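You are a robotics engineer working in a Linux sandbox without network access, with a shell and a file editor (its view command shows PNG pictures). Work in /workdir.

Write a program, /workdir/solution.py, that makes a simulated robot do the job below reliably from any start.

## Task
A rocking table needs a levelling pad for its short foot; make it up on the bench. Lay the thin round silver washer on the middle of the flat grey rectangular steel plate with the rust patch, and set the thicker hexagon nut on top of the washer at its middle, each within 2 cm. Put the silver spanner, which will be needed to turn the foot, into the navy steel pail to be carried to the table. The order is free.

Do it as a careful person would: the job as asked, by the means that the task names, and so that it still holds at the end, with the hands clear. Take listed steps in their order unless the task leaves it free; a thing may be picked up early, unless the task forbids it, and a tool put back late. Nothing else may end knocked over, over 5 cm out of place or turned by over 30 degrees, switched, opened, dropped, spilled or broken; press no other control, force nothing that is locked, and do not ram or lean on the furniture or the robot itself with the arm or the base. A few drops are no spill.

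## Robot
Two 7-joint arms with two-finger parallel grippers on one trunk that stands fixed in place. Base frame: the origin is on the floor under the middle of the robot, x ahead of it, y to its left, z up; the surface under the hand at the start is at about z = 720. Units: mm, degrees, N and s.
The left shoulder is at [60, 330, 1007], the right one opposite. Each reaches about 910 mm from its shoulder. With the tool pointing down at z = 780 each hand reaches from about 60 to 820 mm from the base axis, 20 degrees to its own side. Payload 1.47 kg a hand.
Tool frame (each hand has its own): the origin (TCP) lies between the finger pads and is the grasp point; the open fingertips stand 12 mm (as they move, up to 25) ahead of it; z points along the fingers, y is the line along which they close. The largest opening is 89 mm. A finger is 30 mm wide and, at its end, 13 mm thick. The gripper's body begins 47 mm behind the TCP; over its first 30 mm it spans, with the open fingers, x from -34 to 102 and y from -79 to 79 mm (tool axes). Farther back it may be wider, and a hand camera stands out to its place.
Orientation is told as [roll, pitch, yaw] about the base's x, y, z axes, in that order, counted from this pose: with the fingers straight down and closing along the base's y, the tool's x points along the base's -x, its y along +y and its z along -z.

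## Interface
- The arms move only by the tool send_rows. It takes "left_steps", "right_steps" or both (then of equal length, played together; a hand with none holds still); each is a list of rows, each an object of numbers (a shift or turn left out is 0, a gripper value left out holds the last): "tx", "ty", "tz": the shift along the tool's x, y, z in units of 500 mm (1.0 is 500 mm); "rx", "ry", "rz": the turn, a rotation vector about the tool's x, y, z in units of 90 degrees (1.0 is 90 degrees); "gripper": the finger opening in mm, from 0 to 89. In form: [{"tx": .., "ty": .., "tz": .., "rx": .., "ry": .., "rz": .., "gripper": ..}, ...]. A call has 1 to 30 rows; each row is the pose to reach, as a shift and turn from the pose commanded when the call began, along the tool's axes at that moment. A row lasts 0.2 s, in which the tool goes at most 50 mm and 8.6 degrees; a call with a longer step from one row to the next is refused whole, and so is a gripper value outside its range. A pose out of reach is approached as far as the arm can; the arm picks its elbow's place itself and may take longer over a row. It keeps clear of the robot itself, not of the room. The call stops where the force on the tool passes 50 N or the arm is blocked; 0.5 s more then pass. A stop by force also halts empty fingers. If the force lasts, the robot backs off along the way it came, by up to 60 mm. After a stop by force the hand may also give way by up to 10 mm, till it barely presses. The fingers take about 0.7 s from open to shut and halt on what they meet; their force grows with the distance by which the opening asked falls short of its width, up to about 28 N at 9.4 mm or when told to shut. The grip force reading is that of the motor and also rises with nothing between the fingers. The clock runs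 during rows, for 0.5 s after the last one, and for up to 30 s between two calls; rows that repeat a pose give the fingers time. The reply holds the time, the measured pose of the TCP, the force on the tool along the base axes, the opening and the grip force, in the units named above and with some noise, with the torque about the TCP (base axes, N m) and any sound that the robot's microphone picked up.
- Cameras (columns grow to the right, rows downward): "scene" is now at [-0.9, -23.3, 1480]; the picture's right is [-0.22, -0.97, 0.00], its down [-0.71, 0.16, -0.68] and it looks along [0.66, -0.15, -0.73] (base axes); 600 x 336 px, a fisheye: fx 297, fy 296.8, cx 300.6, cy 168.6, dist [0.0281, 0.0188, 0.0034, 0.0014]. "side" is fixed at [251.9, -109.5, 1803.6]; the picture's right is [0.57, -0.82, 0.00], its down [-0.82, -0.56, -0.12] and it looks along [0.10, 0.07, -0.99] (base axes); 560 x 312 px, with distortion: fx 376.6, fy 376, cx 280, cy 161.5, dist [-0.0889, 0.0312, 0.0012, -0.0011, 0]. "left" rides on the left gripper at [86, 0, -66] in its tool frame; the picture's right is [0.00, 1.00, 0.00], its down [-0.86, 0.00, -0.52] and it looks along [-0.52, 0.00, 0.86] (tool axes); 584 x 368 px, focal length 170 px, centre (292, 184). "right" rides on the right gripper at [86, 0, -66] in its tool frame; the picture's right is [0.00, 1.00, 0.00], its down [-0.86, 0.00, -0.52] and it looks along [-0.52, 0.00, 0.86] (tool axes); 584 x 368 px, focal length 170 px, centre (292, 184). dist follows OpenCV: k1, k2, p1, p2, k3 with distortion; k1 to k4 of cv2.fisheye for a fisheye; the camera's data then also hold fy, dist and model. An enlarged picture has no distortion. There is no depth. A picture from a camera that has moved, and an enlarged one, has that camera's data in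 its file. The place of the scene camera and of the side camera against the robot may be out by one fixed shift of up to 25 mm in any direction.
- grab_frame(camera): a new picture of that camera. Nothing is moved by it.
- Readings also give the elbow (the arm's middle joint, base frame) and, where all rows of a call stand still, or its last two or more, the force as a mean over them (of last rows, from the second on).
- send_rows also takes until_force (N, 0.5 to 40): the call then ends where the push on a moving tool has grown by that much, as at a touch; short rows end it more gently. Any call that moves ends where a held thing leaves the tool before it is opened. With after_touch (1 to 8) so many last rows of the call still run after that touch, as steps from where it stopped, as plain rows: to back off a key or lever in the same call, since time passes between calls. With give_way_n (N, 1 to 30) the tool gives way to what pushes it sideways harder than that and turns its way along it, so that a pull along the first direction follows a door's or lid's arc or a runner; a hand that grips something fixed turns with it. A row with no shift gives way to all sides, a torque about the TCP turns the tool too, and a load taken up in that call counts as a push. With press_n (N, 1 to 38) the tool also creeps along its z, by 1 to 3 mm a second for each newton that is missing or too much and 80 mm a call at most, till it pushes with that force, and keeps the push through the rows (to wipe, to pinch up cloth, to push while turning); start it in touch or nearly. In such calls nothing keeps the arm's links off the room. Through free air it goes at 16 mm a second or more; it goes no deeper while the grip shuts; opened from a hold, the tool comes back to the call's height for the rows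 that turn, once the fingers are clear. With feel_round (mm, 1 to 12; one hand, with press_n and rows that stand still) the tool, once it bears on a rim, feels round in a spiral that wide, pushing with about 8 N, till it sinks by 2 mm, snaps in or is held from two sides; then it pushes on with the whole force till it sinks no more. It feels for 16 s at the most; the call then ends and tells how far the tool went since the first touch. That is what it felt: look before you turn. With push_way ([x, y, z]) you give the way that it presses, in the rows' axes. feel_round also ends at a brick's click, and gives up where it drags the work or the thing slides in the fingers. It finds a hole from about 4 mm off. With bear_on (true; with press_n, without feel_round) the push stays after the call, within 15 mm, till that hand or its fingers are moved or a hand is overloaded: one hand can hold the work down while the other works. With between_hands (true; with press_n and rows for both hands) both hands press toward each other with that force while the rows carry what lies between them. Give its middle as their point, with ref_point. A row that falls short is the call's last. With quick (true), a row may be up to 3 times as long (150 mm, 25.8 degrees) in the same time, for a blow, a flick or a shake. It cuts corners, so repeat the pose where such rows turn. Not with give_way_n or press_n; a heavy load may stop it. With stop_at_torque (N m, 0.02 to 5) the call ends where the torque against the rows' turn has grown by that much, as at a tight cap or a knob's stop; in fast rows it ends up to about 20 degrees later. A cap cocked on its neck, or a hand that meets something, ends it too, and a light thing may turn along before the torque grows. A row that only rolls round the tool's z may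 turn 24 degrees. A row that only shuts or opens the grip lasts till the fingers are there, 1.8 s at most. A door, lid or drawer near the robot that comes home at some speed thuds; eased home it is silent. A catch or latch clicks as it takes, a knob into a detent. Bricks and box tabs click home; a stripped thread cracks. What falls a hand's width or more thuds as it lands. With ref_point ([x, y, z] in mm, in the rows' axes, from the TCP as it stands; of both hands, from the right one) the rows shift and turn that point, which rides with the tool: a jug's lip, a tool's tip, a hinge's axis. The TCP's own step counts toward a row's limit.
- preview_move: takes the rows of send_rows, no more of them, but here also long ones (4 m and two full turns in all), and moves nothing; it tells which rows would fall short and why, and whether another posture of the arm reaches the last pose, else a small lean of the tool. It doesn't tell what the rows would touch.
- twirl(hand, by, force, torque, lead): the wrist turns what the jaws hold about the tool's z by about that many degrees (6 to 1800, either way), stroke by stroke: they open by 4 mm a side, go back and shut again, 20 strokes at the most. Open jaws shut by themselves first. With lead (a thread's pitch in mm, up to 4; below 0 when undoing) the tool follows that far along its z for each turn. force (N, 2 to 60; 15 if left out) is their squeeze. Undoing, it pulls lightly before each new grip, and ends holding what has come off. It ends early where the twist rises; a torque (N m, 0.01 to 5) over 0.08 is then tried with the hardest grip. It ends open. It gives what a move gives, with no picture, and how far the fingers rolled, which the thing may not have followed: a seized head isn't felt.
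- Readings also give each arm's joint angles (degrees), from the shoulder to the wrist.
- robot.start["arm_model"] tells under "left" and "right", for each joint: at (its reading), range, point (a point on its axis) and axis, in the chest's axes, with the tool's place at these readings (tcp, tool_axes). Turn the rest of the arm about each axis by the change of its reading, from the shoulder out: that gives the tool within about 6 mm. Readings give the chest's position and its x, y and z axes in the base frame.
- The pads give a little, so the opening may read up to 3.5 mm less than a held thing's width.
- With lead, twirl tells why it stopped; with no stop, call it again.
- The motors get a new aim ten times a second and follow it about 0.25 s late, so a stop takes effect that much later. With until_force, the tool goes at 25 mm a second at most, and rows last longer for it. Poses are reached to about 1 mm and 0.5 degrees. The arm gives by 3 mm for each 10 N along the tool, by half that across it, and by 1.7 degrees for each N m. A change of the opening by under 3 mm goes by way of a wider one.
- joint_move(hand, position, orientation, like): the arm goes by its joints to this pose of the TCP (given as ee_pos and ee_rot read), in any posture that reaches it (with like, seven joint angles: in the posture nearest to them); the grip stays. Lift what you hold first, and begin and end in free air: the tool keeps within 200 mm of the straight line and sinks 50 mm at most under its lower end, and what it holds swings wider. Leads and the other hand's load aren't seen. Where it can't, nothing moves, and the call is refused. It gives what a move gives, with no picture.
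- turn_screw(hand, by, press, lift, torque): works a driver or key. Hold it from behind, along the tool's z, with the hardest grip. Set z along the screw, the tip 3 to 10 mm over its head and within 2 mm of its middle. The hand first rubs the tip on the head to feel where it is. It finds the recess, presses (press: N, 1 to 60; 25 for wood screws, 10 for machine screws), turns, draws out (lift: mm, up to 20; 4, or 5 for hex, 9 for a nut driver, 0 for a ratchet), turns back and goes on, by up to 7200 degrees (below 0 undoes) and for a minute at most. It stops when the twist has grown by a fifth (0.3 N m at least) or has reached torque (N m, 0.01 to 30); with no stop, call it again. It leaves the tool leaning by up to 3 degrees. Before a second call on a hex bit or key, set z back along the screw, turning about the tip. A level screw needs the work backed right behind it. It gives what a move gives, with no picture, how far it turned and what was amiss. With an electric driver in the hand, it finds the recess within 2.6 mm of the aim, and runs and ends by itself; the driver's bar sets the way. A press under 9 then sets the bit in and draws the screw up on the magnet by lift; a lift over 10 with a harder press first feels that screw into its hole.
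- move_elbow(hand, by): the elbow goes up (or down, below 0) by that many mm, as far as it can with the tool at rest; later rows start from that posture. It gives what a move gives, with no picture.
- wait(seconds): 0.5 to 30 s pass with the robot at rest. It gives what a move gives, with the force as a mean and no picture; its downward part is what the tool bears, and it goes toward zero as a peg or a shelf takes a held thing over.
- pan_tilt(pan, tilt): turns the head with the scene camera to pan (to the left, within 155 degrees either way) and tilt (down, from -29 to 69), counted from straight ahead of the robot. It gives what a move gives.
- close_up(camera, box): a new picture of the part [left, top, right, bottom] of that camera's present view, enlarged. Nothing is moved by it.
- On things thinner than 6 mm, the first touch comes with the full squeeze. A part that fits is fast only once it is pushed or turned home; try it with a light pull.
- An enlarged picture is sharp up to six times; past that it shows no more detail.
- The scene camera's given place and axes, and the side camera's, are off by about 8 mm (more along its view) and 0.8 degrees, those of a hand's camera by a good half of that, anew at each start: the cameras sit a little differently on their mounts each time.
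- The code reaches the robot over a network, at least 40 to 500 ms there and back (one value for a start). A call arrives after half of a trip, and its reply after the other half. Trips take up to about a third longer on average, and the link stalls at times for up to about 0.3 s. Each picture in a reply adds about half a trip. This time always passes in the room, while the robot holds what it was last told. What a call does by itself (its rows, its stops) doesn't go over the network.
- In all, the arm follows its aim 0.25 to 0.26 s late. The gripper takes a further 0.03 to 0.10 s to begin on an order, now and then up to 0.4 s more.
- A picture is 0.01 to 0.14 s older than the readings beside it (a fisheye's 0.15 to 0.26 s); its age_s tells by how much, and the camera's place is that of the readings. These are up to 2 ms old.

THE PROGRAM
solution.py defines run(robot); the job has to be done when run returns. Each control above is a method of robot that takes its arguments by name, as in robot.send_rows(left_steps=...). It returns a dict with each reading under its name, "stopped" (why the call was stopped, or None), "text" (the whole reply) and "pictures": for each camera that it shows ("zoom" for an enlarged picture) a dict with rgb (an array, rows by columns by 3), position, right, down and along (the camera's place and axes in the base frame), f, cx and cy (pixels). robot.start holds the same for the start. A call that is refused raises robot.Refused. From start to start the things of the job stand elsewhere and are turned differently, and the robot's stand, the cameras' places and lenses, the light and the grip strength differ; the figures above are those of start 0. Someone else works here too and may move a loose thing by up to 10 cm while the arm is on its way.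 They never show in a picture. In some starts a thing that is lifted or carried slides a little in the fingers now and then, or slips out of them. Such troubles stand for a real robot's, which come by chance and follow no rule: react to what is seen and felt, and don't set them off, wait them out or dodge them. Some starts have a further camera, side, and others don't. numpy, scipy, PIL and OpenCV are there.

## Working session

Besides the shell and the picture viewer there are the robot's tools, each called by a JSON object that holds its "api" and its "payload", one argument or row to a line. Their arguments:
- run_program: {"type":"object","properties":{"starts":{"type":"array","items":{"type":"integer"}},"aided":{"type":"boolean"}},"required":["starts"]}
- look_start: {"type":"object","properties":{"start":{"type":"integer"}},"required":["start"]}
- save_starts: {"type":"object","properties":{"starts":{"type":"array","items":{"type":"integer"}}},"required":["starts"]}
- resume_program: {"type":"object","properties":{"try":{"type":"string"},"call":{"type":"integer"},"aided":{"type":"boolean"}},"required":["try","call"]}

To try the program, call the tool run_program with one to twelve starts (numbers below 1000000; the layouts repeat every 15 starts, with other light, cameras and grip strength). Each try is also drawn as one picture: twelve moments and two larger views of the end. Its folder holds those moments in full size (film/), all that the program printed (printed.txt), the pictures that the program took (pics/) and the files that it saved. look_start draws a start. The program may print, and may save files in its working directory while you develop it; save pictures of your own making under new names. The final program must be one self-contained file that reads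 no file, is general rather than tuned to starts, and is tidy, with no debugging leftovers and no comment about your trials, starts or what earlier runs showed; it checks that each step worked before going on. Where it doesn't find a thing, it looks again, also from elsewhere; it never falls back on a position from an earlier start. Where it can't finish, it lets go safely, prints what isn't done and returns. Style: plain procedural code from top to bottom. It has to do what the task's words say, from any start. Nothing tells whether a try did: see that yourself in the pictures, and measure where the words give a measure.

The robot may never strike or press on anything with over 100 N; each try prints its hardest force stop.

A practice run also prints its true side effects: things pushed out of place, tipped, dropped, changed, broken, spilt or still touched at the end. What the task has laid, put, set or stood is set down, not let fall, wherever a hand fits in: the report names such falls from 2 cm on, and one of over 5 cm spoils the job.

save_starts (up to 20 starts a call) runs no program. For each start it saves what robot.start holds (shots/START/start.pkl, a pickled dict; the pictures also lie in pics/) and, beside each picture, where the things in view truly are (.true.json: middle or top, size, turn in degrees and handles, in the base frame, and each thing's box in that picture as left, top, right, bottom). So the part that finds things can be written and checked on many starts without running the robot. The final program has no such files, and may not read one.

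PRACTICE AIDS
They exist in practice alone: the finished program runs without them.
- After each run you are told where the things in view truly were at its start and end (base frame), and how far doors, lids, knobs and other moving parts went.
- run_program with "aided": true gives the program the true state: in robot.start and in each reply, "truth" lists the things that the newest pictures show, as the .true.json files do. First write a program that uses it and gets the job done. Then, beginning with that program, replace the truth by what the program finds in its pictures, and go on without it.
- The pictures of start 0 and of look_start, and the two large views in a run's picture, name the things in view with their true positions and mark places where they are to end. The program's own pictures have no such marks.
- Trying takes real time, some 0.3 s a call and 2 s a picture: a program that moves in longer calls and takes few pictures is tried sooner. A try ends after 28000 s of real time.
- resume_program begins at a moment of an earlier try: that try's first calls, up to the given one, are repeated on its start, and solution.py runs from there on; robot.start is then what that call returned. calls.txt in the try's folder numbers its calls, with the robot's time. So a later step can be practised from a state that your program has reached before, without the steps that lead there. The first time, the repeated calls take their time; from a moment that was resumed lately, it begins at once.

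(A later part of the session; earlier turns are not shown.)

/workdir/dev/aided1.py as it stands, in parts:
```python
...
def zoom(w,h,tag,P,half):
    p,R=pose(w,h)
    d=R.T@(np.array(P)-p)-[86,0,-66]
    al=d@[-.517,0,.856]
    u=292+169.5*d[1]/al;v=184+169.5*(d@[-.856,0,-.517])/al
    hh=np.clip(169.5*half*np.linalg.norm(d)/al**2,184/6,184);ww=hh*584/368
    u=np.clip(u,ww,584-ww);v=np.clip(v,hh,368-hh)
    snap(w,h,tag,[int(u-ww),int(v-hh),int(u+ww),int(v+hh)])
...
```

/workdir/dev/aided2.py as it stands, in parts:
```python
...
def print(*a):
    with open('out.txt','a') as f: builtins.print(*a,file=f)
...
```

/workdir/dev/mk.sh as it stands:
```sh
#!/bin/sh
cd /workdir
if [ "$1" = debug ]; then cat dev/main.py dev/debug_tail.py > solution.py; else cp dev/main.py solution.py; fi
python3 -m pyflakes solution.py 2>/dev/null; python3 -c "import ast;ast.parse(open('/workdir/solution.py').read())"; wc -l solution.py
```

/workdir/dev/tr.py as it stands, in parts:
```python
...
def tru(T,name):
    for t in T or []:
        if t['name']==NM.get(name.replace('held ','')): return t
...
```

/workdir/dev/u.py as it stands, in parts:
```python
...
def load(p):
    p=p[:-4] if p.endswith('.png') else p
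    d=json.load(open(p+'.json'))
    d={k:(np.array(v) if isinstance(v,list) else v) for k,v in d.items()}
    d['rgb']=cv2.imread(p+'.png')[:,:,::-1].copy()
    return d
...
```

View /workdir/runs/035_start303/film.png

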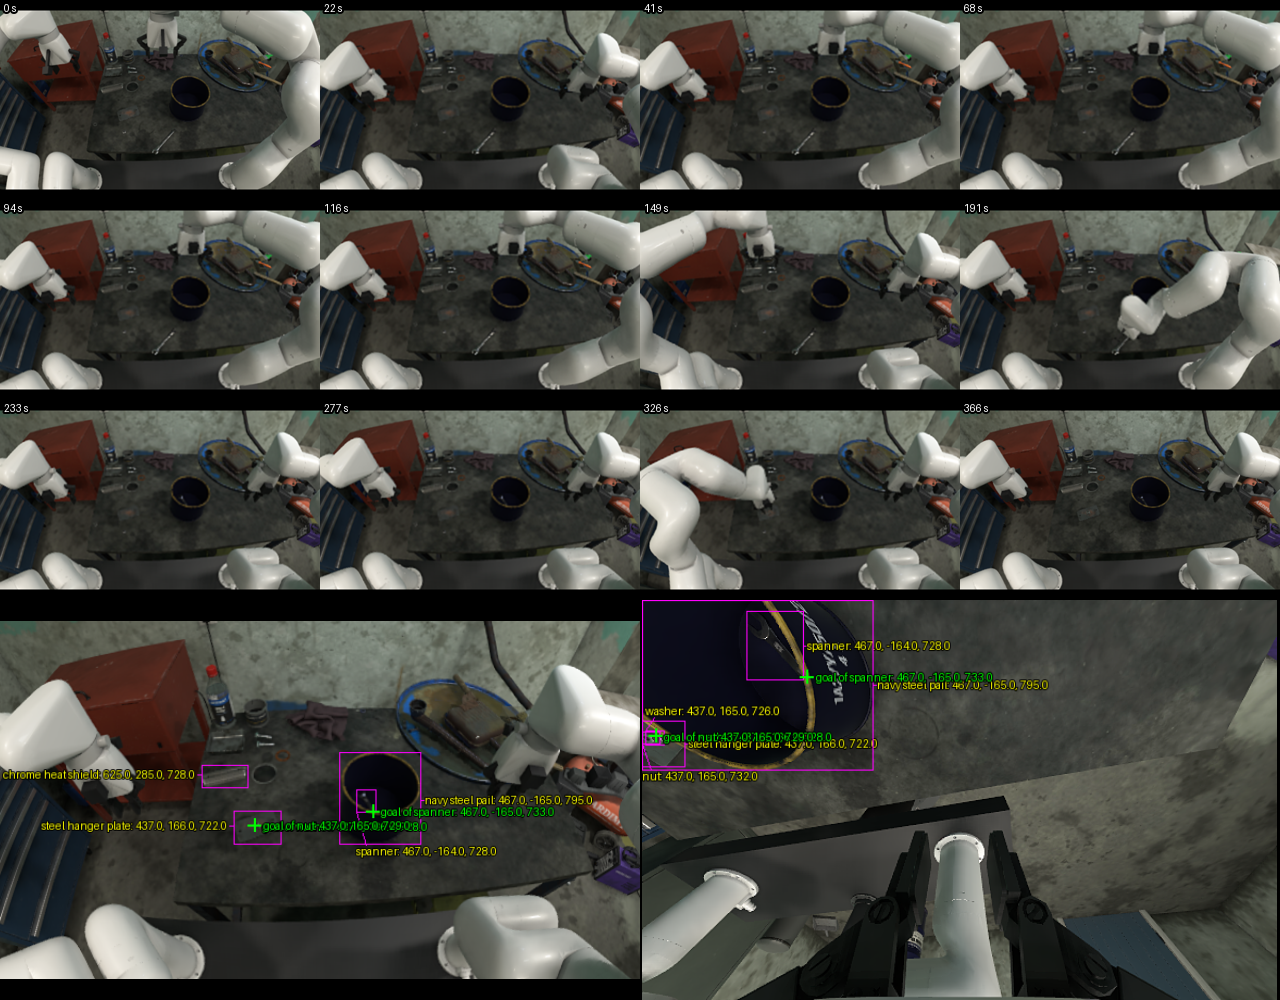

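```bash
cd /workdir; awk '$2>255 && $2<325' runs/035_start303/calls.txt | tr '\n' ';'; echo; ls runs/035_start303/pics | grep -v json | tr '\n' ' ' | tail -c 2500; cat runs/035_start303/printed.txt; cat dev/debug_tail.py; cat dev/tr.py
```

```text
105 261.9 s close_up;106 262.3 s close_up;107 262.8 s close_up;108 266.0 s send_rows;109 266.2 s close_up;110 269.4 s send_rows;111 269.6 s close_up;112 272.3 s close_up;113 272.8 s close_up;114 273.2 s close_up;115 276.6 s send_rows;116 276.8 s close_up;117 278.3 s send_rows;118 278.6 s close_up;119 280.8 s send_rows;120 281.0 s close_up;121 283.6 s send_rows;122 286.0 s send_rows;123 286.2 s close_up;124 288.4 s send_rows;125 289.9 s send_rows;126 291.5 s send_rows;127 294.2 s send_rows;128 295.7 s send_rows;129 297.9 s send_rows;130 298.2 s close_up;131 299.1 s close_up;132 299.5 s close_up;133 301.6 s send_rows;134 301.9 s close_up;135 304.1 s send_rows;136 304.4 s close_up;137 306.9 s send_rows;138 309.5 s send_rows;139 309.7 s close_up;140 312.7 s send_rows;141 315.0 s send_rows;142 318.3 s send_rows;143 318.6 s close_up;144 319.5 s close_up;145 321.0 s send_rows;146 323.1 s send_rows;147 324.6 s send_rows;
000_left.png 000_right.png 000_scene.png 000_side.png 005_zoom.png 008_zoom.png 010_zoom.png 016_zoom.png 018_zoom.png 021_zoom.png 024_zoom.png 025_zoom.png 026_zoom.png 028_zoom.png 030_zoom.png 031_zoom.png 034_zoom.png 035_zoom.png 037_zoom.png 038_zoom.png 041_zoom.png 042_zoom.png 043_zoom.png 045_zoom.png 047_zoom.png 048_zoom.png 051_zoom.png 052_zoom.png 054_zoom.png 055_zoom.png 058_zoom.png 059_zoom.png 061_zoom.png 062_zoom.png 065_zoom.png 066_zoom.png 068_zoom.png 069_zoom.png 071_zoom.png 073_zoom.png 074_zoom.png 076_zoom.png 080_zoom.png 081_zoom.png 083_zoom.png 084_zoom.png 088_zoom.png 090_zoom.png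 092_zoom.png 096_zoom.png 099_zoom.png 103_zoom.png 104_zoom.png 113_zoom.png 114_zoom.png 118_zoom.png 119_zoom.png 120_zoom.png 121_zoom.png 124_zoom.png 126_zoom.png 127_zoom.png 128_zoom.png 130_zoom.png 131_zoom.png 133_zoom.png 134_zoom.png 136_zoom.png 138_zoom.png 139_zoom.png 140_zoom.png 141_zoom.png 144_zoom.png 146_zoom.png 148_zoom.png 151_zoom.png 159_zoom.png 160_zoom.png 161_zoom.png 163_zoom.png 165_zoom.png 169_zoom.png 173_zoom.png 174_zoom.png 182_zoom.png 183_zoom.png 184_zoom.png 186_zoom.png 188_zoom.png 190_zoom.png 194_zoom.png 198_zoom.png 199_zoom.png 206_zoom.png 207_zoom.png 209_zoom.png At 288 s: the fingers did not get hold of the washer.
The washer is 1 mm off the plate's middle, the nut 1 mm off the washer's.
The spanner is in the pail.
The pad is made up.


# ======================= development logging (not part of the final program)
import pickle as _pickle, inspect as _inspect
_L = dict(calls=[], matches=[], npic=0, truth=None, job=None)
class _Proxy:
    def __init__(s, r):
        s._r = r; s.start = r.start; s.Refused = r.Refused
    def __getattr__(s, n):
        f = getattr(s._r, n)
        def g(**k):
            out = f(**k)
            if n == "close_up": _L["npic"] += 1
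            if out.get("truth"): _L["truth"] = out["truth"]
            rec = {a: b for a, b in out.items() if a not in ("pictures", "text")}
            rec["call"] = n; rec["npic"] = _L["npic"]
            rec["opts"] = {a: (b if not a.endswith("_steps") else (len(b), b[-1])) for a, b in k.items()}
            rec["stack"] = [fr.function for fr in _inspect.stack(0)[1:9] if fr.function in globals()]
            rec["text"] = out.get("text", "")[:600]
            _L["calls"].append(rec)
            return out
        return g
_best_match = best_match
def best_match(view, name, xy, radius, z, heading=0):
    r = _best_match(view, name, xy, radius, z, heading)
    _L["matches"].append(dict(view={k: v for k, v in view.items() if k != "rgb"}, npic=_L["npic"], name=name, xy=np.array(xy), radius=radius, z=z,
                              result=r, truth=_L["truth"], ncall=len(_L["calls"]),
                              stack=[fr.function for fr in _inspect.stack(0)[1:9] if fr.function in globals()]))
    return r
_fit_mount = fit_mount
def fit_mount(pictures, middle):
    r = _fit_mount(pictures, middle); _L.setdefault("mounts", []).append(r); return r
_run = run
def run(robot):
    try:
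        _run(_Proxy(robot))
    finally:
        _pickle.dump(_L, open("debug.pkl", "wb"))
import pickle,sys,glob,os,numpy as np
def loadrun(d):
    L=pickle.load(open(d+'/debug.pkl','rb'))
    F=[f for f in sorted(glob.glob(d+'/pics/*zoom.png'),key=lambda f:int(os.path.basename(f).split('_')[0]))]
    L['files']=F or ['x/%03d_zoom.png'%i for i in range(L['npic'])]
    return L
NM={'washer':'washer','washer rim':'washer','nut':'nut','nut hole':'nut','plate':'steel hanger plate','spanner':'spanner','pail':'navy steel pail'}
def tru(T,name):
    for t in T or []:
        if t['name']==NM.get(name.replace('held ','')): return t
if __name__=='__main__':
    d=sys.argv[1];t0=float(sys.argv[2]);t1=float(sys.argv[3]);L=loadrun(d)
    M={};now=0
    for m in L['matches']: M.setdefault(m['ncall'],[]).append(m)
    for i,c in enumerate(L['calls']):
        now=c.get('time',now);c['time']=now
        if not t0<=c['time']<=t1: continue
        if c['call']=='close_up':
            s=''
            for m in M.get(i+1,[]):
                sc,p,a=m['result'];t=tru(m['truth'],m['name'])
                s+=f" [{m['name']} {sc:.2f} @{p.round(1)} {a:.0f}"+(f" true {np.round(t['centre'],1)} {t['yaw']:.0f}" if t else '')+']'
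            print(i+1,f"{c['time']:.1f} pic {os.path.basename(L['files'][c['npic']-1])[:-9]}",'<'.join(c['stack'][2:5]),s)
        else:
            h='left' if ('left_steps' in c['opts'] or c['opts'].get('hand')=='left') else 'right'
            print(i+1,f"{c['time']:.1f} {h[0]}",np.round(c[h+'_ee_pos']).astype(int),np.round(c[h+'_ee_rot']).astype(int),'w',c[h+'_width'],'f',c[h+'_finger_force'],'F',np.round(c[h+'_contact_force']).astype(int),'<'.join(c['stack'][2:5]),(c['stopped'] or '')[:70])
```

```bash
cd /workdir; python3 - <<'E'
from PIL import Image, ImageDraw
import json
d='runs/035_start303/pics/'
L=['144','146','148','151','159','163','165','169']
W=Image.new('RGB',(1600,520))
for i,n in enumerate(L):
    im=Image.open(d+n+'_zoom.png').convert('RGB').resize((400,252));ImageDraw.Draw(im).text((3,3),n,fill='yellow')
    W.paste(im,(i%4*400,i//4*260))
    j=json.load(open(d+n+'_zoom.json'));print(n,{k:v for k,v in j.items() if k in('position','time','along')})
W.save('/tmp/m303.png')
E
```

```text
144 {'position': [411.5, 353.1, 1080.6], 'along': [-0.5142, -0.0346, -0.8569]}
146 {'position': [411.1, 354.6, 1000.5], 'along': [-0.515, -0.0342, -0.8565]}
148 {'position': [455.9, 353.4, 860.5], 'along': [-0.5188, -0.0064, -0.8548]}
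151 {'position': [456.5, 352.2, 810.2], 'along': [-0.5175, -0.0015, -0.8557]}
159 {'position': [474.5, 148.8, 998.0], 'along': [-0.4757, 0.2078, -0.8547]}
163 {'position': [411.2, 353.9, 1001.0], 'along': [-0.513, -0.0331, -0.8578]}
165 {'position': [444.9, 395.0, 860.2], 'along': [-0.4522, -0.2602, -0.8531]}
169 {'position': [445.3, 393.9, 810.1], 'along': [-0.4467, -0.2608, -0.8558]}
```

View /tmp/m303.png

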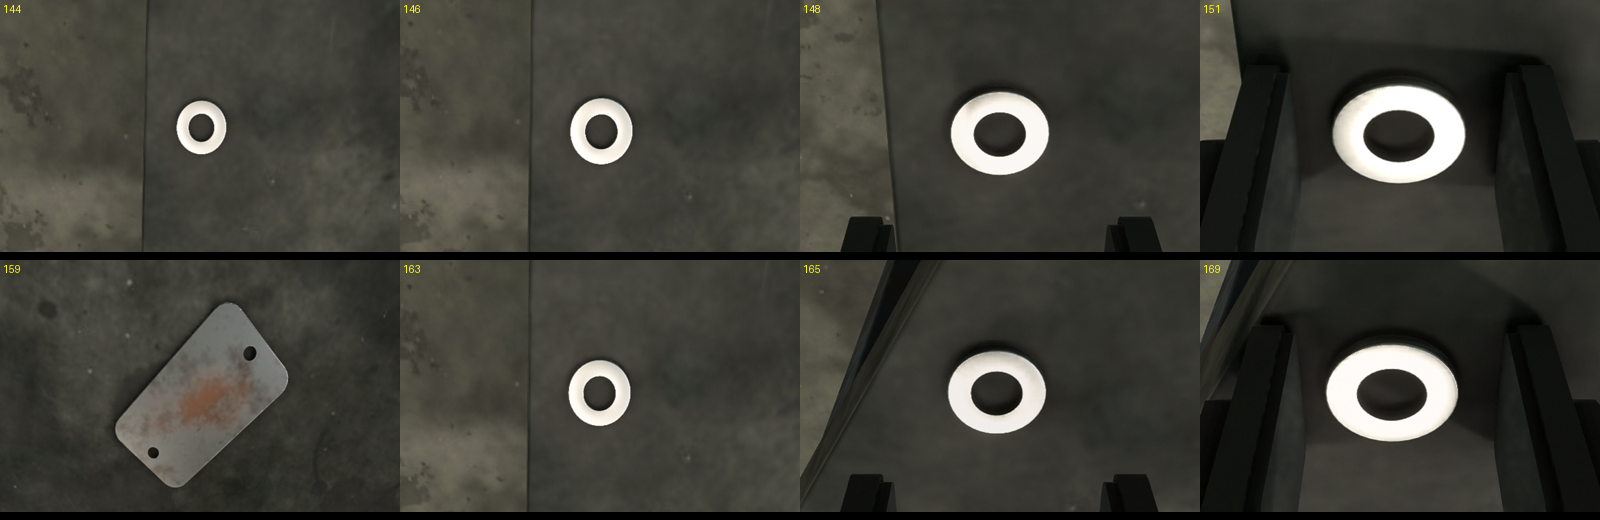

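```bash
cd /workdir; awk '$2>85 && $2<260' runs/035_start311/calls.txt | awk '{printf "%s %s %s; ",$1,$2,substr($4,1,1)}'; echo; dev/mk.sh debug
```

```text
41 85.2 c; 42 86.7 c; 43 88.9 s; 44 89.0 c; 45 95.6 c; 46 97.2 c; 47 98.9 c; 48 103.0 s; 49 103.0 c; 50 106.0 s; 51 106.0 c; 52 110.4 s; 53 110.5 c; 54 114.2 s; 55 117.2 s; 56 117.2 c; 57 122.1 s; 58 122.1 c; 59 126.0 s; 60 128.1 s; 61 128.1 c; 62 132.3 s; 63 133.7 s; 64 133.7 c; 65 137.2 s; 66 139.8 s; 67 139.8 c; 68 140.0 c; 69 141.9 s; 70 148.1 s; 71 151.0 s; 72 151.8 s; 73 151.8 c; 74 152.0 c; 75 154.0 s; 76 160.2 s; 77 163.1 s; 78 163.9 s; 79 163.9 c; 80 164.1 c; 81 166.0 s; 82 172.2 s; 83 175.2 s; 84 177.8 s; 85 180.5 s; 86 182.7 s; 87 184.8 s; 88 186.4 s; 89 187.7 s; 90 190.1 s; 91 193.4 s; 92 195.5 s; 93 195.6 c; 94 195.7 c; 95 199.2 s; 96 199.3 c; 97 203.8 s; 98 203.9 c; 99 207.2 s; 100 210.2 s; 101 210.2 c; 102 211.9 c; 103 215.2 c; 104 217.2 c; 105 218.9 c; 106 221.9 s; 107 222.0 c; 108 225.3 s; 109 228.2 s; 110 230.3 s; 111 233.5 s; 112 236.0 s; 113 237.5 s; 114 237.5 c; 115 243.0 s; 116 243.0 c; 117 246.4 s; 118 250.1 s; 119 250.2 c; 120 255.5 s; 121 255.6 c; 122 259.4 s; 
994 solution.py
```

{"api": "run_program", "payload": {
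  "starts": [303,311],
  "aided": true
}}

```text
start 303: the program ran to its end; ended at 326 s after 160 calls; force stops 0; side effects: none; picture: runs/036_start303/film.png
truly, at the start (base frame, mm): washer middle [370.0, 352.0, 721.0], turned -54.0 degrees; steel hanger plate middle [437.0, 166.0, 722.0], turned -70.0 degrees; nut middle [322.0, 180.0, 724.0], turned -14.0 degrees; spanner middle [268.0, -28.0, 724.0], turned 137.0 degrees; navy steel pail middle [467.0, -165.0, 795.0], turned 2.0 degrees; chrome heat shield middle [625.0, 285.0, 728.0], turned -76.0 degrees
truly, at the end (base frame, mm): washer middle [438.0, 167.0, 726.0], turned -53.0 degrees; steel hanger plate middle [437.0, 166.0, 722.0], turned -70.0 degrees; nut middle [439.0, 167.0, 732.0], turned -14.0 degrees; spanner middle [467.0, -164.0, 728.0], turned 23.0 degrees; navy steel pail middle [467.0, -165.0, 795.0], turned 2.0 degrees; chrome heat shield middle [625.0, 285.0, 728.0], turned -76.0 degrees
The washer is 1 mm off the plate's middle, the nut 1 mm off the washer's.
The spanner is in the pail.
The pad is made up.

start 311: the program ran to its end; ended at 201 s after 125 calls; force stops 0; side effects: none; picture: runs/036_start311/film.png
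truly, at the start (base frame, mm): washer middle [264.0, 133.0, 721.0], turned 104.0 degrees; steel hanger plate middle [418.0, 63.0, 722.0], turned -36.0 degrees; nut middle [225.0, 6.0, 724.0], turned 102.0 degrees; spanner middle [276.0, -291.0, 724.0], turned 93.0 degrees; navy steel pail middle [473.0, -181.0, 795.0], turned 83.0 degrees
truly, at the end (base frame, mm): washer middle [417.0, 65.0, 726.0], turned 104.0 degrees; steel hanger plate middle [418.0, 63.0, 722.0], turned -36.0 degrees; nut middle [417.0, 63.0, 732.0], turned 102.0 degrees; spanner middle [473.0, -179.0, 728.0], turned 20.0 degrees; navy steel pail middle [473.0, -181.0, 795.0], turned 83.0 degrees; chrome heat shield middle [625.0, 235.0, 728.0], turned -76.0 degrees
The washer is 2 mm off the plate's middle, the nut 1 mm off the washer's.
The spanner is in the pail.
The pad is made up.
```

```bash
cd /workdir; python3 dev/tr.py runs/036_start311 60 150 | cut -c1-210 | tail -32; python3 - <<'E'
import glob,os,json
F=sorted(glob.glob('runs/035_start311/pics/*zoom.png'),key=lambda f:int(os.path.basename(f).split('_')[0]))
calls=[l.split() for l in open('runs/035_start311/calls.txt')]
cu=[c for c in calls if c[3]=='close_up']
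print(len(F),len(cu))
for f,c in zip(F,cu):
    if 100<float(c[1])<300:
        j=json.load(open(f[:-3]+'json'));print(c[0],c[1],os.path.basename(f),j['position'],j['along'])
E
```

```text
51 105.3 r [ 444 -192  935] [   0    0 -160] w 24.3 f 0.3 F [0 0 1] move<rise<fly 
52 106.5 r [ 428 -195 1014] [   0    0 -160] w 36.3 f 0.0 F [ 0  1 -1] move<fly<seen_from_above 
53 106.5 pic 066 look<track<seen_from_above  [pail 0.85 @[ 472.2 -180.8] 0 true [ 473. -181.  795.] 83]
54 106.5 pic 067 look<spanner_to_stow<work  [spanner 0.79 @[ 471.9 -179.4] 20 true [ 473. -179.  728.] 20]
55 110.6 r [ 322 -379 1016] [  0   0 169] w 36.3 f 0.0 F [0 0 0] move<park<fly 
56 112.9 l [ 480  129 1049] [   0    0 -180] w 88.7 f 0.1 F [0 0 0] move<fly<search 
57 112.9 pic 071 locate<part_to_stack<work 
58 112.9 pic 072 look<likely_places<search  [plate 0.97 @[417.4  63.4] 144 true [418.  63. 722.] -36]
59 112.9 pic 073 look<likely_places<search  [plate 0.24 @[185.   71.1] 90 true [418.  63. 722.] -36]
60 112.9 pic 074 look<likely_places<search  [plate 0.26 @[179.2  41.7] 89 true [418.  63. 722.] -36]
61 121.2 l [ 381   90 1015] [  0   0 143] w 35.7 f 0.1 F [0 0 0] move<fly<seen_from_above 
62 121.2 pic 077 look<track<seen_from_above  [plate 0.96 @[417.2  62.8] 144 true [418.  63. 722.] -36]
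63 123.0 l [381  91 934] [  0   0 143] w 35.7 f 0.1 F [-1  0  0] move<fly<seen_from_above 
64 123.0 pic 079 look<track<seen_from_above  [plate 0.95 @[417.3  63.2] 144 true [418.  63. 722.] -36]
65 123.0 pic 080 look<part_to_stack<work  [nut hole 0.16 @[436.7  85.6] 0 true [225.   6. 724.] 102]
66 123.0 pic 081 look<part_to_stack<work  [washer 0.02 @[424.4  57.1] 0 true [264. 133. 721.] 104]
67 125.4 l [ 482  131 1051] [   0    0 -180] w 88.7 f 0.2 F [ 1  1 -1] move<fly<search 
68 125.4 pic 084 locate<put_in_place<work 
69 125.4 pic 085 look<likely_places<search  [nut 0.15 @[613. 303.] 13 true [225.   6. 724.] 102]
70 125.4 pic 087 look<likely_places<search  [nut 0.23 @[267.4 136.2] 39 true [225.   6. 724.] 102]
71 125.4 pic 088 look<likely_places<search  [nut 0.66 @[224.5   6.7] 44 true [225.   6. 724.] 102]
72 139.3 l [ 225   47 1014] [  0   0 117] w 35.9 f 0.2 F [0 1 1] move<fly<seen_from_above 
73 139.3 pic 090 look<track<seen_from_above  [nut 0.87 @[224.2   6.8] 41 true [225.   6. 724.] 102]
74 141.8 l [ 484  131 1053] [  0   0 180] w 88.8 f 0.1 F [0 0 0] move<fly<search 
75 141.8 pic 092 locate<put_in_place<work 
76 141.8 pic 093 look<likely_places<search  [washer 0.37 @[219.7   8. ] 0 true [264. 133. 721.] 104]
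77 141.8 pic 095 look<likely_places<search  [washer 0.38 @[219.7   8. ] 0 true [264. 133. 721.] 104]
78 141.8 pic 096 look<likely_places<search  [washer 0.80 @[263.6 133.5] 0 true [264. 133. 721.] 104]
79 148.2 l [ 230  164 1012] [  0   0 136] w 35.5 f 0.1 F [ 0 -2  0] move<fly<seen_from_above 
80 148.2 pic 098 look<track<seen_from_above  [washer 0.95 @[263.3 133.2] 0 true [264. 133. 721.] 104]
81 149.4 l [232 167 934] [  0   0 136] w 35.5 f 0.0 F [0 1 0] move<fly<seen_from_above 
82 149.4 pic 100 look<track<seen_from_above  [washer 0.96 @[263.5 133.2] 0 true [264. 133. 721.] 104]
97 97
49 103.0 063_zoom.png [352.0, -279.1, 1082.8] [-0.5056, -0.0866, -0.8584]
51 106.0 065_zoom.png [352.3, -276.1, 1000.3] [-0.515, -0.0891, -0.8526]
53 110.5 068_zoom.png [271.9, -233.1, 861.6] [0.0219, -0.5168, -0.8558]
56 117.2 072_zoom.png [353.8, -282.0, 1001.0] [-0.513, -0.0833, -0.8543]
58 122.1 074_zoom.png [272.2, -234.2, 862.9] [0.0227, -0.5118, -0.8588]
61 128.1 078_zoom.png [274.2, -236.6, 812.1] [0.0204, -0.5124, -0.8585]
64 133.7 082_zoom.png [273.8, -237.1, 835.6] [0.0206, -0.5174, -0.8555]
67 139.8 085_zoom.png [522.2, -158.7, 1081.4] [-0.4814, -0.1775, -0.8584]
68 140.0 086_zoom.png [522.1, -158.6, 1081.1] [-0.4816, -0.178, -0.8581]
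73 151.8 093_zoom.png [522.6, -161.6, 1081.9] [-0.4841, -0.1763, -0.8571]
74 152.0 094_zoom.png [522.6, -161.6, 1081.8] [-0.4843, -0.1759, -0.8571]
79 163.9 100_zoom.png [520.9, -162.4, 1081.5] [-0.4873, -0.1767, -0.8551]
80 164.1 101_zoom.png [521.1, -162.3, 1081.4] [-0.4873, -0.177, -0.8551]
93 195.6 117_zoom.png [512.6, -166.8, 1080.8] [-0.4887, -0.1723, -0.8552]
94 195.7 118_zoom.png [512.5, -166.8, 1080.9] [-0.4886, -0.1723, -0.8553]
96 199.3 120_zoom.png [350.7, -278.5, 1000.6] [-0.5094, -0.0827, -0.8565]
98 203.9 123_zoom.png [270.5, -234.7, 863.6] [0.0336, -0.5178, -0.8548]
101 210.2 126_zoom.png [350.3, -275.4, 1001.7] [-0.5104, -0.0972, -0.8544]
102 211.9 127_zoom.png [350.5, -275.4, 1001.5] [-0.5106, -0.0971, -0.8543]
103 215.2 128_zoom.png [350.5, -275.4, 1001.5] [-0.5106, -0.0972, -0.8543]
104 217.2 130_zoom.png [350.5, -275.4, 1001.5] [-0.5107, -0.0971, -0.8543]
105 218.9 131_zoom.png [350.5, -275.4, 1001.5] [-0.5106, -0.0972, -0.8543]
107 222.0 133_zoom.png [344.7, -409.5, 1002.0] [-0.4964, 0.1465, -0.8556]
114 237.5 141_zoom.png [346.7, -407.7, 1001.2] [-0.4978, 0.1398, -0.856]
116 243.0 144_zoom.png [285.2, -336.8, 862.6] [0.0911, -0.5032, -0.8593]
119 250.2 147_zoom.png [348.0, -409.2, 1000.1] [-0.5007, 0.1403, -0.8542]
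121 255.6 149_zoom.png [284.5, -336.8, 862.1] [0.0999, -0.5, -0.8602]
124 261.6 153_zoom.png [287.0, -337.4, 811.4] [0.0964, -0.5076, -0.8562]
127 266.6 156_zoom.png [287.0, -337.3, 835.9] [0.0958, -0.5088, -0.8556]
130 272.9 159_zoom.png [526.8, -161.0, 1080.0] [-0.4873, -0.1786, -0.8548]
131 273.0 160_zoom.png [526.5, -160.9, 1079.8] [-0.4869, -0.1791, -0.8549]
139 290.2 170_zoom.png [510.0, -167.1, 1082.0] [-0.4897, -0.1737, -0.8543]
140 290.4 171_zoom.png [510.2, -167.1, 1081.8] [-0.4907, -0.1742, -0.8537]
143 297.4 174_zoom.png [564.3, 128.4, 1115.3] [-0.5161, 0.0053, -0.8565]
```

```bash
cd /workdir; python3 dev/tr.py runs/036_start311 60 104 | cut -c1-230 | tail -24; python3 - <<'E'
from PIL import Image, ImageDraw
d='runs/035_start311/pics/'
L=['078','082','085','086','093','094','100','101','153','156','159','160']
W=Image.new('RGB',(1600,780))
for i,n in enumerate(L):
    im=Image.open(d+n+'_zoom.png').convert('RGB').resize((400,252)).point(lambda v:int(255*(v/255)**0.6));ImageDraw.Draw(im).text((3,3),n,fill='yellow')
    W.paste(im,(i%4*400,i//4*260))
W.save('/tmp/m311.png')
E
```

```text
30 63.6 r [ 268 -293 1014] [   0    0 -170] w 35.5 f 0.0 F [0 0 0] move<fly<seen_from_above 
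31 63.6 pic 038 look<track<seen_from_above  [spanner 0.91 @[ 275.1 -290.1] 93 true [ 276. -291.  724.] 93]
32 66.4 r [ 266 -291  935] [   0    0 -169] w 35.5 f 0.1 F [0 0 0] move<fly<seen_from_above 
33 66.4 pic 040 look<track<seen_from_above  [spanner 0.90 @[ 275.2 -290.4] 93 true [ 276. -291.  724.] 93]
34 70.8 r [ 277 -321  794] [  0   0 -87] w 27.6 f 0.0 F [-1  0  0] move<go_low<reach_round 
35 70.8 pic 043 look<track<reach_round  [spanner 0.77 @[ 276.2 -293.7] 93 true [ 276. -291.  724.] 93]
36 74.7 r [ 277 -325  756] [  0   0 -87] w 27.6 f 0.0 F [0 0 0] feel_down<reach_round<approach 
37 77.0 r [ 278 -324  745] [  0   0 -87] w 27.6 f 0.1 F [0 0 1] feel_down<reach_round<approach stopped in row 9 (right hand): the force on the tool changed by as muc
38 77.0 pic 047 look<between_fingers<reach_round  [held spanner 0.75 @[ 276.9 -290.8] 94 true [ 276. -291.  724.] 93]
39 81.2 r [ 278 -323  745] [  0   0 -87] w 13.4 f 27.3 F [-2  0  6] stow_spanner<put_in_place<work 
40 82.6 r [ 278 -324  769] [  0   0 -87] w 13.4 f 27.1 F [0 0 0] move<pick<stow_spanner 
41 82.6 pic 051 look<between_fingers<measure_load  [held spanner 0.72 @[ 276.5 -291.3] 94 true [ 275. -292.  747.] 93]
42 86.2 r [ 276 -324 1014] [  0   0 -87] w 13.4 f 26.5 F [ 0  0 -1] move<rise<stow_spanner 
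43 88.7 r [ 443 -192 1017] [   0    0 -160] w 13.4 f 27.0 F [0 0 0] move<stow_spanner<put_in_place 
44 88.7 pic 055 look<track<check_base  [pail 0.68 @[ 472.1 -180.9] 0 true [ 473. -181.  795.] 83]
45 88.7 pic 056 look<between_fingers<measure_load  [held spanner 0.79 @[ 472.8 -180.4] 22 true [ 473. -180.  994.] 21]
46 90.8 r [ 442 -193  918] [   0    0 -160] w 13.4 f 26.7 F [ 0  0 -1] move<stow_spanner<put_in_place 
47 97.8 r [ 441 -192  761] [   0    0 -160] w 13.4 f 27.1 F [-1  0 -2] feel_down<stow_spanner<put_in_place 
48 100.3 r [ 442 -191  749] [   0    0 -161] w 13.4 f 26.9 F [0 0 0] feel_down<stow_spanner<put_in_place stopped in row 9 (right hand): the force on the tool changed by as muc
49 101.6 r [ 442 -191  749] [   0    0 -160] w 24.3 f 0.0 F [1 0 0] stow_spanner<put_in_place<work 
50 103.0 r [ 443 -191  774] [   0    0 -160] w 24.3 f 0.1 F [0 1 1] move<let_go<stow_spanner 
```

View /tmp/m311.png

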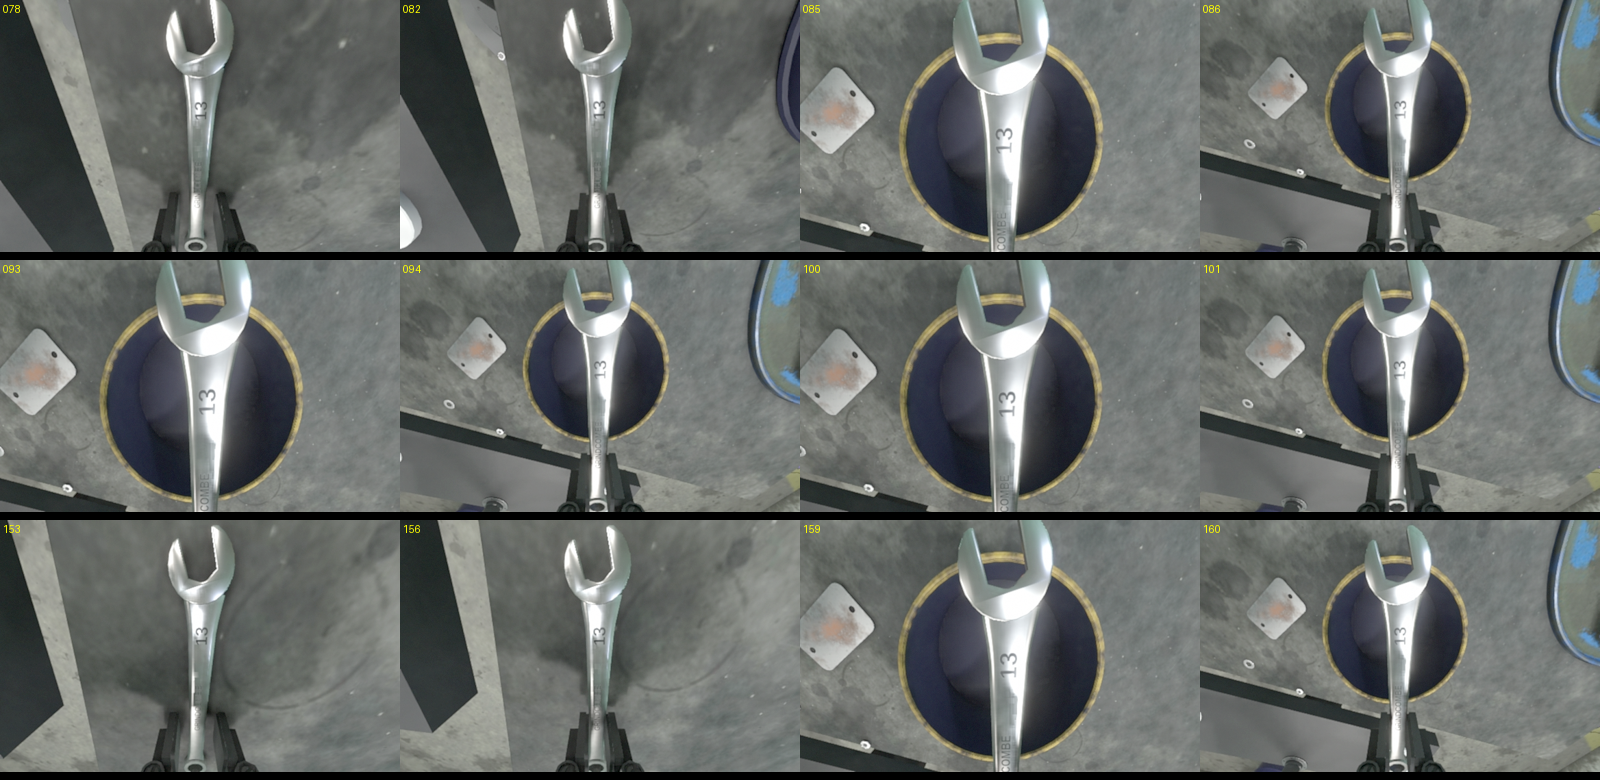

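```bash
cd /workdir; cat > solution.py <<'E'
import numpy as np
def run(robot):
    s=robot.start
    print(s.get("text","")[:1500])
    for t in s.get("truth") or []: print(t["name"],t["centre"],t.get("yaw"),t.get("size"))
    r=robot.wait(seconds=1)
    for k in r:
        if k.endswith(("ee_pos","ee_rot","contact_force","ft_torque","width","finger_force")): print(k,r[k])
    for c in ("left","right","scene"):
        robot.grab_frame(camera=c)
E
```

```text
(no output)
```

{"api": "resume_program", "payload": {
  "try": "035_start311",
  "call": 70,
  "aided": true
}}

```text
start 311: the program ran to its end; ended at 150 s after 4 calls; force stops 0; side effects: spanner is still touched; picture: runs/037_start311/film.png
truly, at the start (base frame, mm): washer middle [264.0, 133.0, 721.0], turned 104.0 degrees; steel hanger plate middle [418.0, 63.0, 722.0], turned -36.0 degrees; nut middle [225.0, 6.0, 724.0], turned 102.0 degrees; spanner middle [276.0, -291.0, 724.0], turned 93.0 degrees; navy steel pail middle [473.0, -181.0, 795.0], turned 83.0 degrees
truly, at the end (base frame, mm): washer middle [264.0, 133.0, 721.0], turned 104.0 degrees; steel hanger plate middle [418.0, 63.0, 722.0], turned -36.0 degrees; nut middle [225.0, 6.0, 724.0], turned 102.0 degrees; spanner middle [472.0, -179.0, 739.0], turned 21.0 degrees; navy steel pail middle [473.0, -181.0, 795.0], turned 83.0 degrees; exhaust paint lid middle [625.0, 105.0, 722.0], turned -90.0 degrees; copper exhaust gasket middle [700.0, 50.0, 722.0], turned -90.0 degrees; maroon rag middle [859.0, -76.0, 736.0]; bolt middle [750.0, 110.0, 729.0], turned -93.0 degrees; chrome heat shield middle [625.0, 235.0, 728.0], turned -76.0 degrees
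time: 147.9
left_ee_pos: [320.7, 379.4, 1013.6]
left_ee_rot: [0.0, 0.1, -169.0]
left_contact_force: [0.1, 0.6, 0.2]
left_ft_torque: [0.01, -0.02, -0.02]
left_width: 88.7
left_finger_force: 0.1
left_joint angles: [4.1, -44.1, -10.9, 145.2, -7.8, 78.4, 8.7]
left_elbow: [-105.1, 352.2, 1250.9]
right_ee_pos: [441.2, -191.2, 760.1]
right_ee_rot: [0.0, 0.0, -160.2]
right_contact_force: [0.5, -0.5, -0.8]
right_ft_torque: [0.02, 0.03, -0.02]
right_width: 13.3
right_finger_force: 17.2
right_joint angles: [44.9, 13.2, -23.5, 142.3, 11.9, 26.1, -8.4]
right_elbow: [153.1, -263.1, 1282.8]
right joints allow a turn about the tool's z of: [220.0, -180.0]
chest position: [0.1, 0.0, 1007.1]
chest axes: [[1.0, 0.0, 0.0], [0.0, 1.0, 0.0], [0.0, 0.0, 1.0]]
head pan, tilt: [-21.7, 52.3]
washer [264.0, 133.0, 721.0] 104.0 [24.0, 24.0, 3.0]
steel hanger plate [418.0, 63.0, 722.0] -36.0 [120.0, 70.0, 5.0]
nut [225.0, 6.0, 724.0] 102.0 [19.0, 16.0, 8.0]
spanner [472.0, -179.0, 739.0] 21.0 [174.0, 30.0, 9.0]
navy steel pail [473.0, -181.0, 795.0] 83.0 [190.0, 190.0, 150.0]
exhaust paint lid [625.0, 105.0, 722.0] -90.0 [80.0, 78.0, 5.0]
copper exhaust gasket [700.0, 50.0, 722.0] -90.0 [50.0, 50.0, 4.0]
dirty old bolt [808.0, -412.0, 727.0] -70.0 [42.0, 16.0, 14.0]
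maroon rag [859.0, -76.0, 736.0] None None
bolt [750.0, 110.0, 729.0] -93.0 [58.0, 20.0, 17.0]
chrome heat shield [625.0, 235.0, 728.0] -76.0 [147.0, 59.0, 17.0]
dirty old bolt [838.0, -383.0, 727.0] -8.0 [42.0, 16.0, 14.0]
left_ee_pos [320.8, 379.4, 1013.6]
left_ee_rot [0.0, 0.1, -169.0]
left_contact_force [0.5, -0.1, 0.3]
left_ft_torque [0.0, 0.0, 0.01]
left_width 88.7
left_finger_force 0.1
right_ee_pos [441.2, -191.2, 760.2]
right_ee_rot [0.0, 0.0, -160.2]
right_contact_force [-0.9, -0.1, -0.5]
right_ft_torque [-0.02, 0.03, -0.02]
right_width 13.3
right_finger_force 17.4
```

{"api": "resume_program", "payload": {
  "try": "035_start303",
  "call": 124,
  "aided": true
}}

```text
start 303: the program ran to its end; ended at 280 s after 4 calls; force stops 0; side effects: clamp washer is still touched; picture: runs/038_start303/film.png
truly, at the start (base frame, mm): washer middle [370.0, 352.0, 721.0], turned -54.0 degrees; steel hanger plate middle [437.0, 166.0, 722.0], turned -70.0 degrees; nut middle [322.0, 180.0, 724.0], turned -14.0 degrees; spanner middle [268.0, -28.0, 724.0], turned 137.0 degrees; navy steel pail middle [467.0, -165.0, 795.0], turned 2.0 degrees; chrome heat shield middle [625.0, 285.0, 728.0], turned -76.0 degrees
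truly, at the end (base frame, mm): washer middle [370.0, 352.0, 721.0], turned -53.0 degrees; steel hanger plate middle [437.0, 166.0, 722.0], turned -70.0 degrees; nut middle [322.0, 180.0, 724.0], turned -14.0 degrees; spanner middle [467.0, -164.0, 728.0], turned 23.0 degrees; navy steel pail middle [467.0, -165.0, 795.0], turned 2.0 degrees; chrome heat shield middle [625.0, 285.0, 728.0], turned -76.0 degrees; exhaust paint lid middle [625.0, 155.0, 722.0], turned -90.0 degrees; steel parts tray middle [760.0, 295.0, 734.0], turned -88.0 degrees; copper exhaust gasket middle [700.0, 100.0, 722.0], turned -90.0 degrees; bolt middle [750.0, 160.0, 729.0], turned -93.0 degrees
time: 276.5
left_ee_pos: [371.8, 351.7, 745.0]
left_ee_rot: [0.0, 0.0, -179.7]
left_contact_force: [-1.9, -2.3, 11.3]
left_mean force: [-2.17, -1.26, 9.48]
left_ft_torque: [-0.04, 0.02, 0.05]
left_width: 24.0
left_finger_force: 13.5
left_joint angles: [92.5, -15.3, -105.6, 158.5, -41.5, 22.6, 25.9]
left_elbow: [114.2, 418.4, 1288.0]
right_ee_pos: [320.3, -380.2, 1016.0]
right_ee_rot: [-0.1, -0.1, 169.4]
right_contact_force: [0.6, 0.4, 0.2]
right_mean force: [0.07, -0.02, -0.13]
right_ft_torque: [-0.01, -0.03, 0.03]
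right_width: 36.2
right_finger_force: 0.1
right_joint angles: [-6.1, -43.1, -3.5, 144.9, -2.4, 78.3, 2.4]
right_elbow: [-103.3, -314.8, 1256.3]
left joints allow a turn about the tool's z of: [220.0, -170.0]
chest position: [-0.1, -0.1, 1006.9]
chest axes: [[1.0, 0.0, 0.0002], [0.0, 1.0, 0.0002], [-0.0002, -0.0002, 1.0]]
head pan, tilt: [-2.6, 55.1]
washer [370.0, 352.0, 721.0] -53.0 [24.0, 24.0, 3.0]
steel hanger plate [437.0, 166.0, 722.0] -70.0 [120.0, 70.0, 5.0]
nut [322.0, 180.0, 724.0] -14.0 [19.0, 16.0, 8.0]
spanner [467.0, -164.0, 728.0] 23.0 [174.0, 30.0, 9.0]
navy steel pail [467.0, -165.0, 795.0] 2.0 [190.0, 190.0, 150.0]
chrome heat shield [625.0, 285.0, 728.0] -76.0 [147.0, 59.0, 17.0]
exhaust paint lid [625.0, 155.0, 722.0] -90.0 [80.0, 78.0, 5.0]
steel parts tray [760.0, 295.0, 734.0] -88.0 [130.0, 100.0, 28.0]
copper exhaust gasket [700.0, 100.0, 722.0] -90.0 [50.0, 50.0, 4.0]
bolt [750.0, 160.0, 729.0] -93.0 [58.0, 20.0, 17.0]
left_ee_pos [371.8, 351.7, 744.9]
left_ee_rot [0.0, 0.0, -179.7]
left_contact_force [-1.3, -2.3, 10.3]
left_ft_torque [-0.05, 0.02, 0.03]
left_width 24.0
left_finger_force 14.1
right_ee_pos [320.3, -380.2, 1016.0]
right_ee_rot [-0.1, -0.1, 169.4]
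right_contact_force [-1.0, -0.2, 0.0]
right_ft_torque [0.02, 0.04, 0.02]
right_width 36.2
right_finger_force 0.1
```

```bash
cd /workdir; cat dev/scen_near.py | head -50; python3 - <<'E'
import sys,glob,pickle,numpy as np
sys.path.insert(0,'dev')
from tr import tru
import collections
R=collections.defaultdict(list)
for p in sorted(glob.glob('runs/0[23]*/debug.pkl')):
    try: L=pickle.load(open(p,'rb'))
    except Exception as e: continue
    for m in L['matches']:
        if m['truth'] is None: continue
        t=tru(m['truth'],m['name'])
        if not t: continue
        sc,xy,a=m['result']; st=m['stack']
        e=xy-np.array(t['centre'][:2])
        if np.linalg.norm(e)>8 or sc<0.3: continue
        eye=m['view']['eye']; al=m['view']['frame'][:,2]; h=-al[:2]/np.linalg.norm(al[:2])
        if m['name'] in('spanner','held spanner'): h=np.array([np.cos(np.radians(t['yaw'])),np.sin(np.radians(t['yaw']))])
        kind='hover' if 'reach_round' in st and 'track' in st else 'above' if 'seen_from_above' in st and eye[2]<1030 else 'fingers' if 'reach_round' in st else 'load' if 'measure_load' in st else 'check' if 'check_base' in st else None
        if kind: R[m['name'],kind].append((e@h,e@[-h[1],h[0]]))
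for k,v in sorted(R.items()):
    v=np.array(v);print(k,len(v),'along mean %.1f sd %.1f p1 %.1f p99 %.1f'%(v[:,0].mean(),v[:,0].std(),*np.percentile(v[:,0],[1,99])),'| aside mean %.1f sd %.1f max %.1f'%(v[:,1].mean(),v[:,1].std(),abs(v[:,1]).max()))
E
```

```text
from_lay = [(351,204),(399,180),(401,227),(370,352),(435,169),(412,233),(356,198),(334,109),(397,240),(376,130),(425,214),(264,133),(348,286),(326,254),(324,125)]
def _shove(job, hand, name, hub, want):
    """press on the thing and slide it toward the hub till its middle is `want` from it"""
    xy = find(job, name, hand)
    away = unit(bearing(hub, xy)); d = distance(xy, hub)
    if name != "spanner": return
    if hub[0] > 100:
        # push it with the side of the fingertips
        heading = bearing(hub, xy); start = xy + 32 * away; end = hub + (want + 22) * away
        go_low(job, hand, start, 795, heading, 4); feel_down(job, hand, start, BENCH + tip_ahead(4))
        move(job, hand, end, stance(job, hand)[1] + 1.5, heading, step=5)
        move(job, hand, end + 10 * away, 790, heading, step=10)
        job["places"][name] = (hub + want * away, 0); xy = find(job, name, hand)
        print("pushed to", xy.round(), "angle", round(job["places"][name][1]), "from hub", round(distance(xy, hub)), "t", job["reading"]["time"]); return
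    start = xy + (13 if hub[0] > 100 else 12) * away; end = start - (d - want) * away
    heading = min(bearing(hub, xy) + np.arange(0, 360, 10), key=lambda way: pose_cost(job, hand, start, way) + pose_cost(job, hand, end, way))
    z = BENCH + SHAPE[name]["top"] + tip_ahead(4)
    go_low(job, hand, start, z + HOVER, heading, 4)
    feel_down(job, hand, start, z)
    follow(job, hand, way_to(job, hand, end, stance(job, hand)[1], heading, 4), press_n=7)
    here, h, _ = stance(job, hand)
    move(job, hand, here + 10 * away, h + 30, step=10)
    job["places"][name] = (xy + end - start, 0)
    xy = find(job, name, hand)
    print("shoved", name, "to", xy.round(), "angle", round(job["places"][name][1]), "from hub", round(distance(xy, hub)), "wanted", want, "t", job["reading"]["time"])
def _lay(job, name, xy, angle):
    hand = pick(job, name, xy)
    spot = xy - measure_load(job) * unit(angle)
    go_low(job, hand, spot, stance(job, hand)[1], angle)
    set_down(job, xy)
    return hand
def run(robot):
    job = dict(robot=robot, reading=robot.start, places={}, load=None, missed=[], mounts={hand: np.zeros(6) for hand in SIDE})
    calibrate(job, "left"); calibrate(job, "right")
    T = {t["name"]: t for t in robot.start["truth"]}
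    k = int(np.argmin([distance(T["washer"]["centre"][:2], l) for l in from_lay]))
    pail = locate(job, "pail", "right")
    kind, name, b, twist, want = {
        0: ("pail", "spanner", 180, 90, 132), 1: ("pail", "spanner", 200, -90, 135), 2: ("pail", "spanner", -130, 90, 132),
        4: ("pail", "spanner", -150, -70, 150), 14: ("pail", "spanner", 170, 105, 145), 5: ("pail", "nut", 130, 0, 158),
        6: ("sh", "spanner", 10, 90, 192), 7: ("sh", "spanner", 20, -90, 190), 11: ("sh", "spanner", 20, 90, 192),
        12: ("sh", "washer", -20, 0, 192), 13: ("sh", "nut", -25, 0, 193), 8: ("sh", "spanner", 25, 50, 215)}[k]
    if k == 8:
        hand = "left"; b = -12
        try:
            fly(job, hand, SHOULDER[hand] + 240 * unit(b), TRAVEL, b + 135, 28)
            for r in (228, 210, 203, 196, 190, 185, 180):
                move(job, hand, SHOULDER[hand] + r * unit(b), 800, b + 135, step=25)
('held nut', 'fingers') 194 along mean -1.1 sd 1.9 p1 -6.0 p99 1.5 | aside mean -0.2 sd 0.5 max 2.0
('held nut', 'load') 54 along mean -0.4 sd 1.4 p1 -5.9 p99 1.9 | aside mean -0.2 sd 0.5 max 1.8
('held spanner', 'fingers') 64 along mean 0.3 sd 0.6 p1 -0.7 p99 1.9 | aside mean -0.6 sd 0.9 max 4.1
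('held spanner', 'load') 116 along mean 0.0 sd 0.6 p1 -1.1 p99 1.2 | aside mean -0.4 sd 0.8 max 3.2
('held washer', 'fingers') 138 along mean -1.2 sd 2.0 p1 -5.1 p99 1.8 | aside mean -0.3 sd 0.4 max 1.2
('held washer', 'load') 65 along mean -0.2 sd 1.4 p1 -5.5 p99 1.7 | aside mean -0.3 sd 0.4 max 1.4
('nut', 'above') 339 along mean -0.3 sd 1.2 p1 -3.0 p99 1.4 | aside mean -0.0 sd 0.6 max 2.3
('nut', 'hover') 198 along mean -0.9 sd 1.8 p1 -5.2 p99 1.4 | aside mean -0.2 sd 0.6 max 2.1
('pail', 'check') 39 along mean -0.3 sd 0.8 p1 -1.4 p99 1.4 | aside mean -0.1 sd 0.5 max 1.3
('plate', 'above') 382 along mean 0.1 sd 0.6 p1 -0.9 p99 1.3 | aside mean -0.2 sd 0.4 max 1.2
('plate', 'check') 64 along mean 0.1 sd 0.5 p1 -1.1 p99 1.0 | aside mean -0.3 sd 0.4 max 1.3
('spanner', 'above') 151 along mean 0.2 sd 0.7 p1 -1.3 p99 1.5 | aside mean -0.0 sd 0.8 max 1.9
('spanner', 'hover') 75 along mean -1.7 sd 1.7 p1 -6.0 p99 1.2 | aside mean -0.2 sd 0.7 max 1.6
('washer', 'above') 158 along mean -0.1 sd 0.6 p1 -1.1 p99 1.2 | aside mean -0.0 sd 0.6 max 1.5
('washer', 'check') 49 along mean 0.2 sd 0.6 p1 -0.8 p99 1.4 | aside mean -0.1 sd 0.4 max 0.9
('washer', 'hover') 145 along mean -0.4 sd 1.2 p1 -4.3 p99 1.3 | aside mean -0.2 sd 0.4 max 1.2
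```

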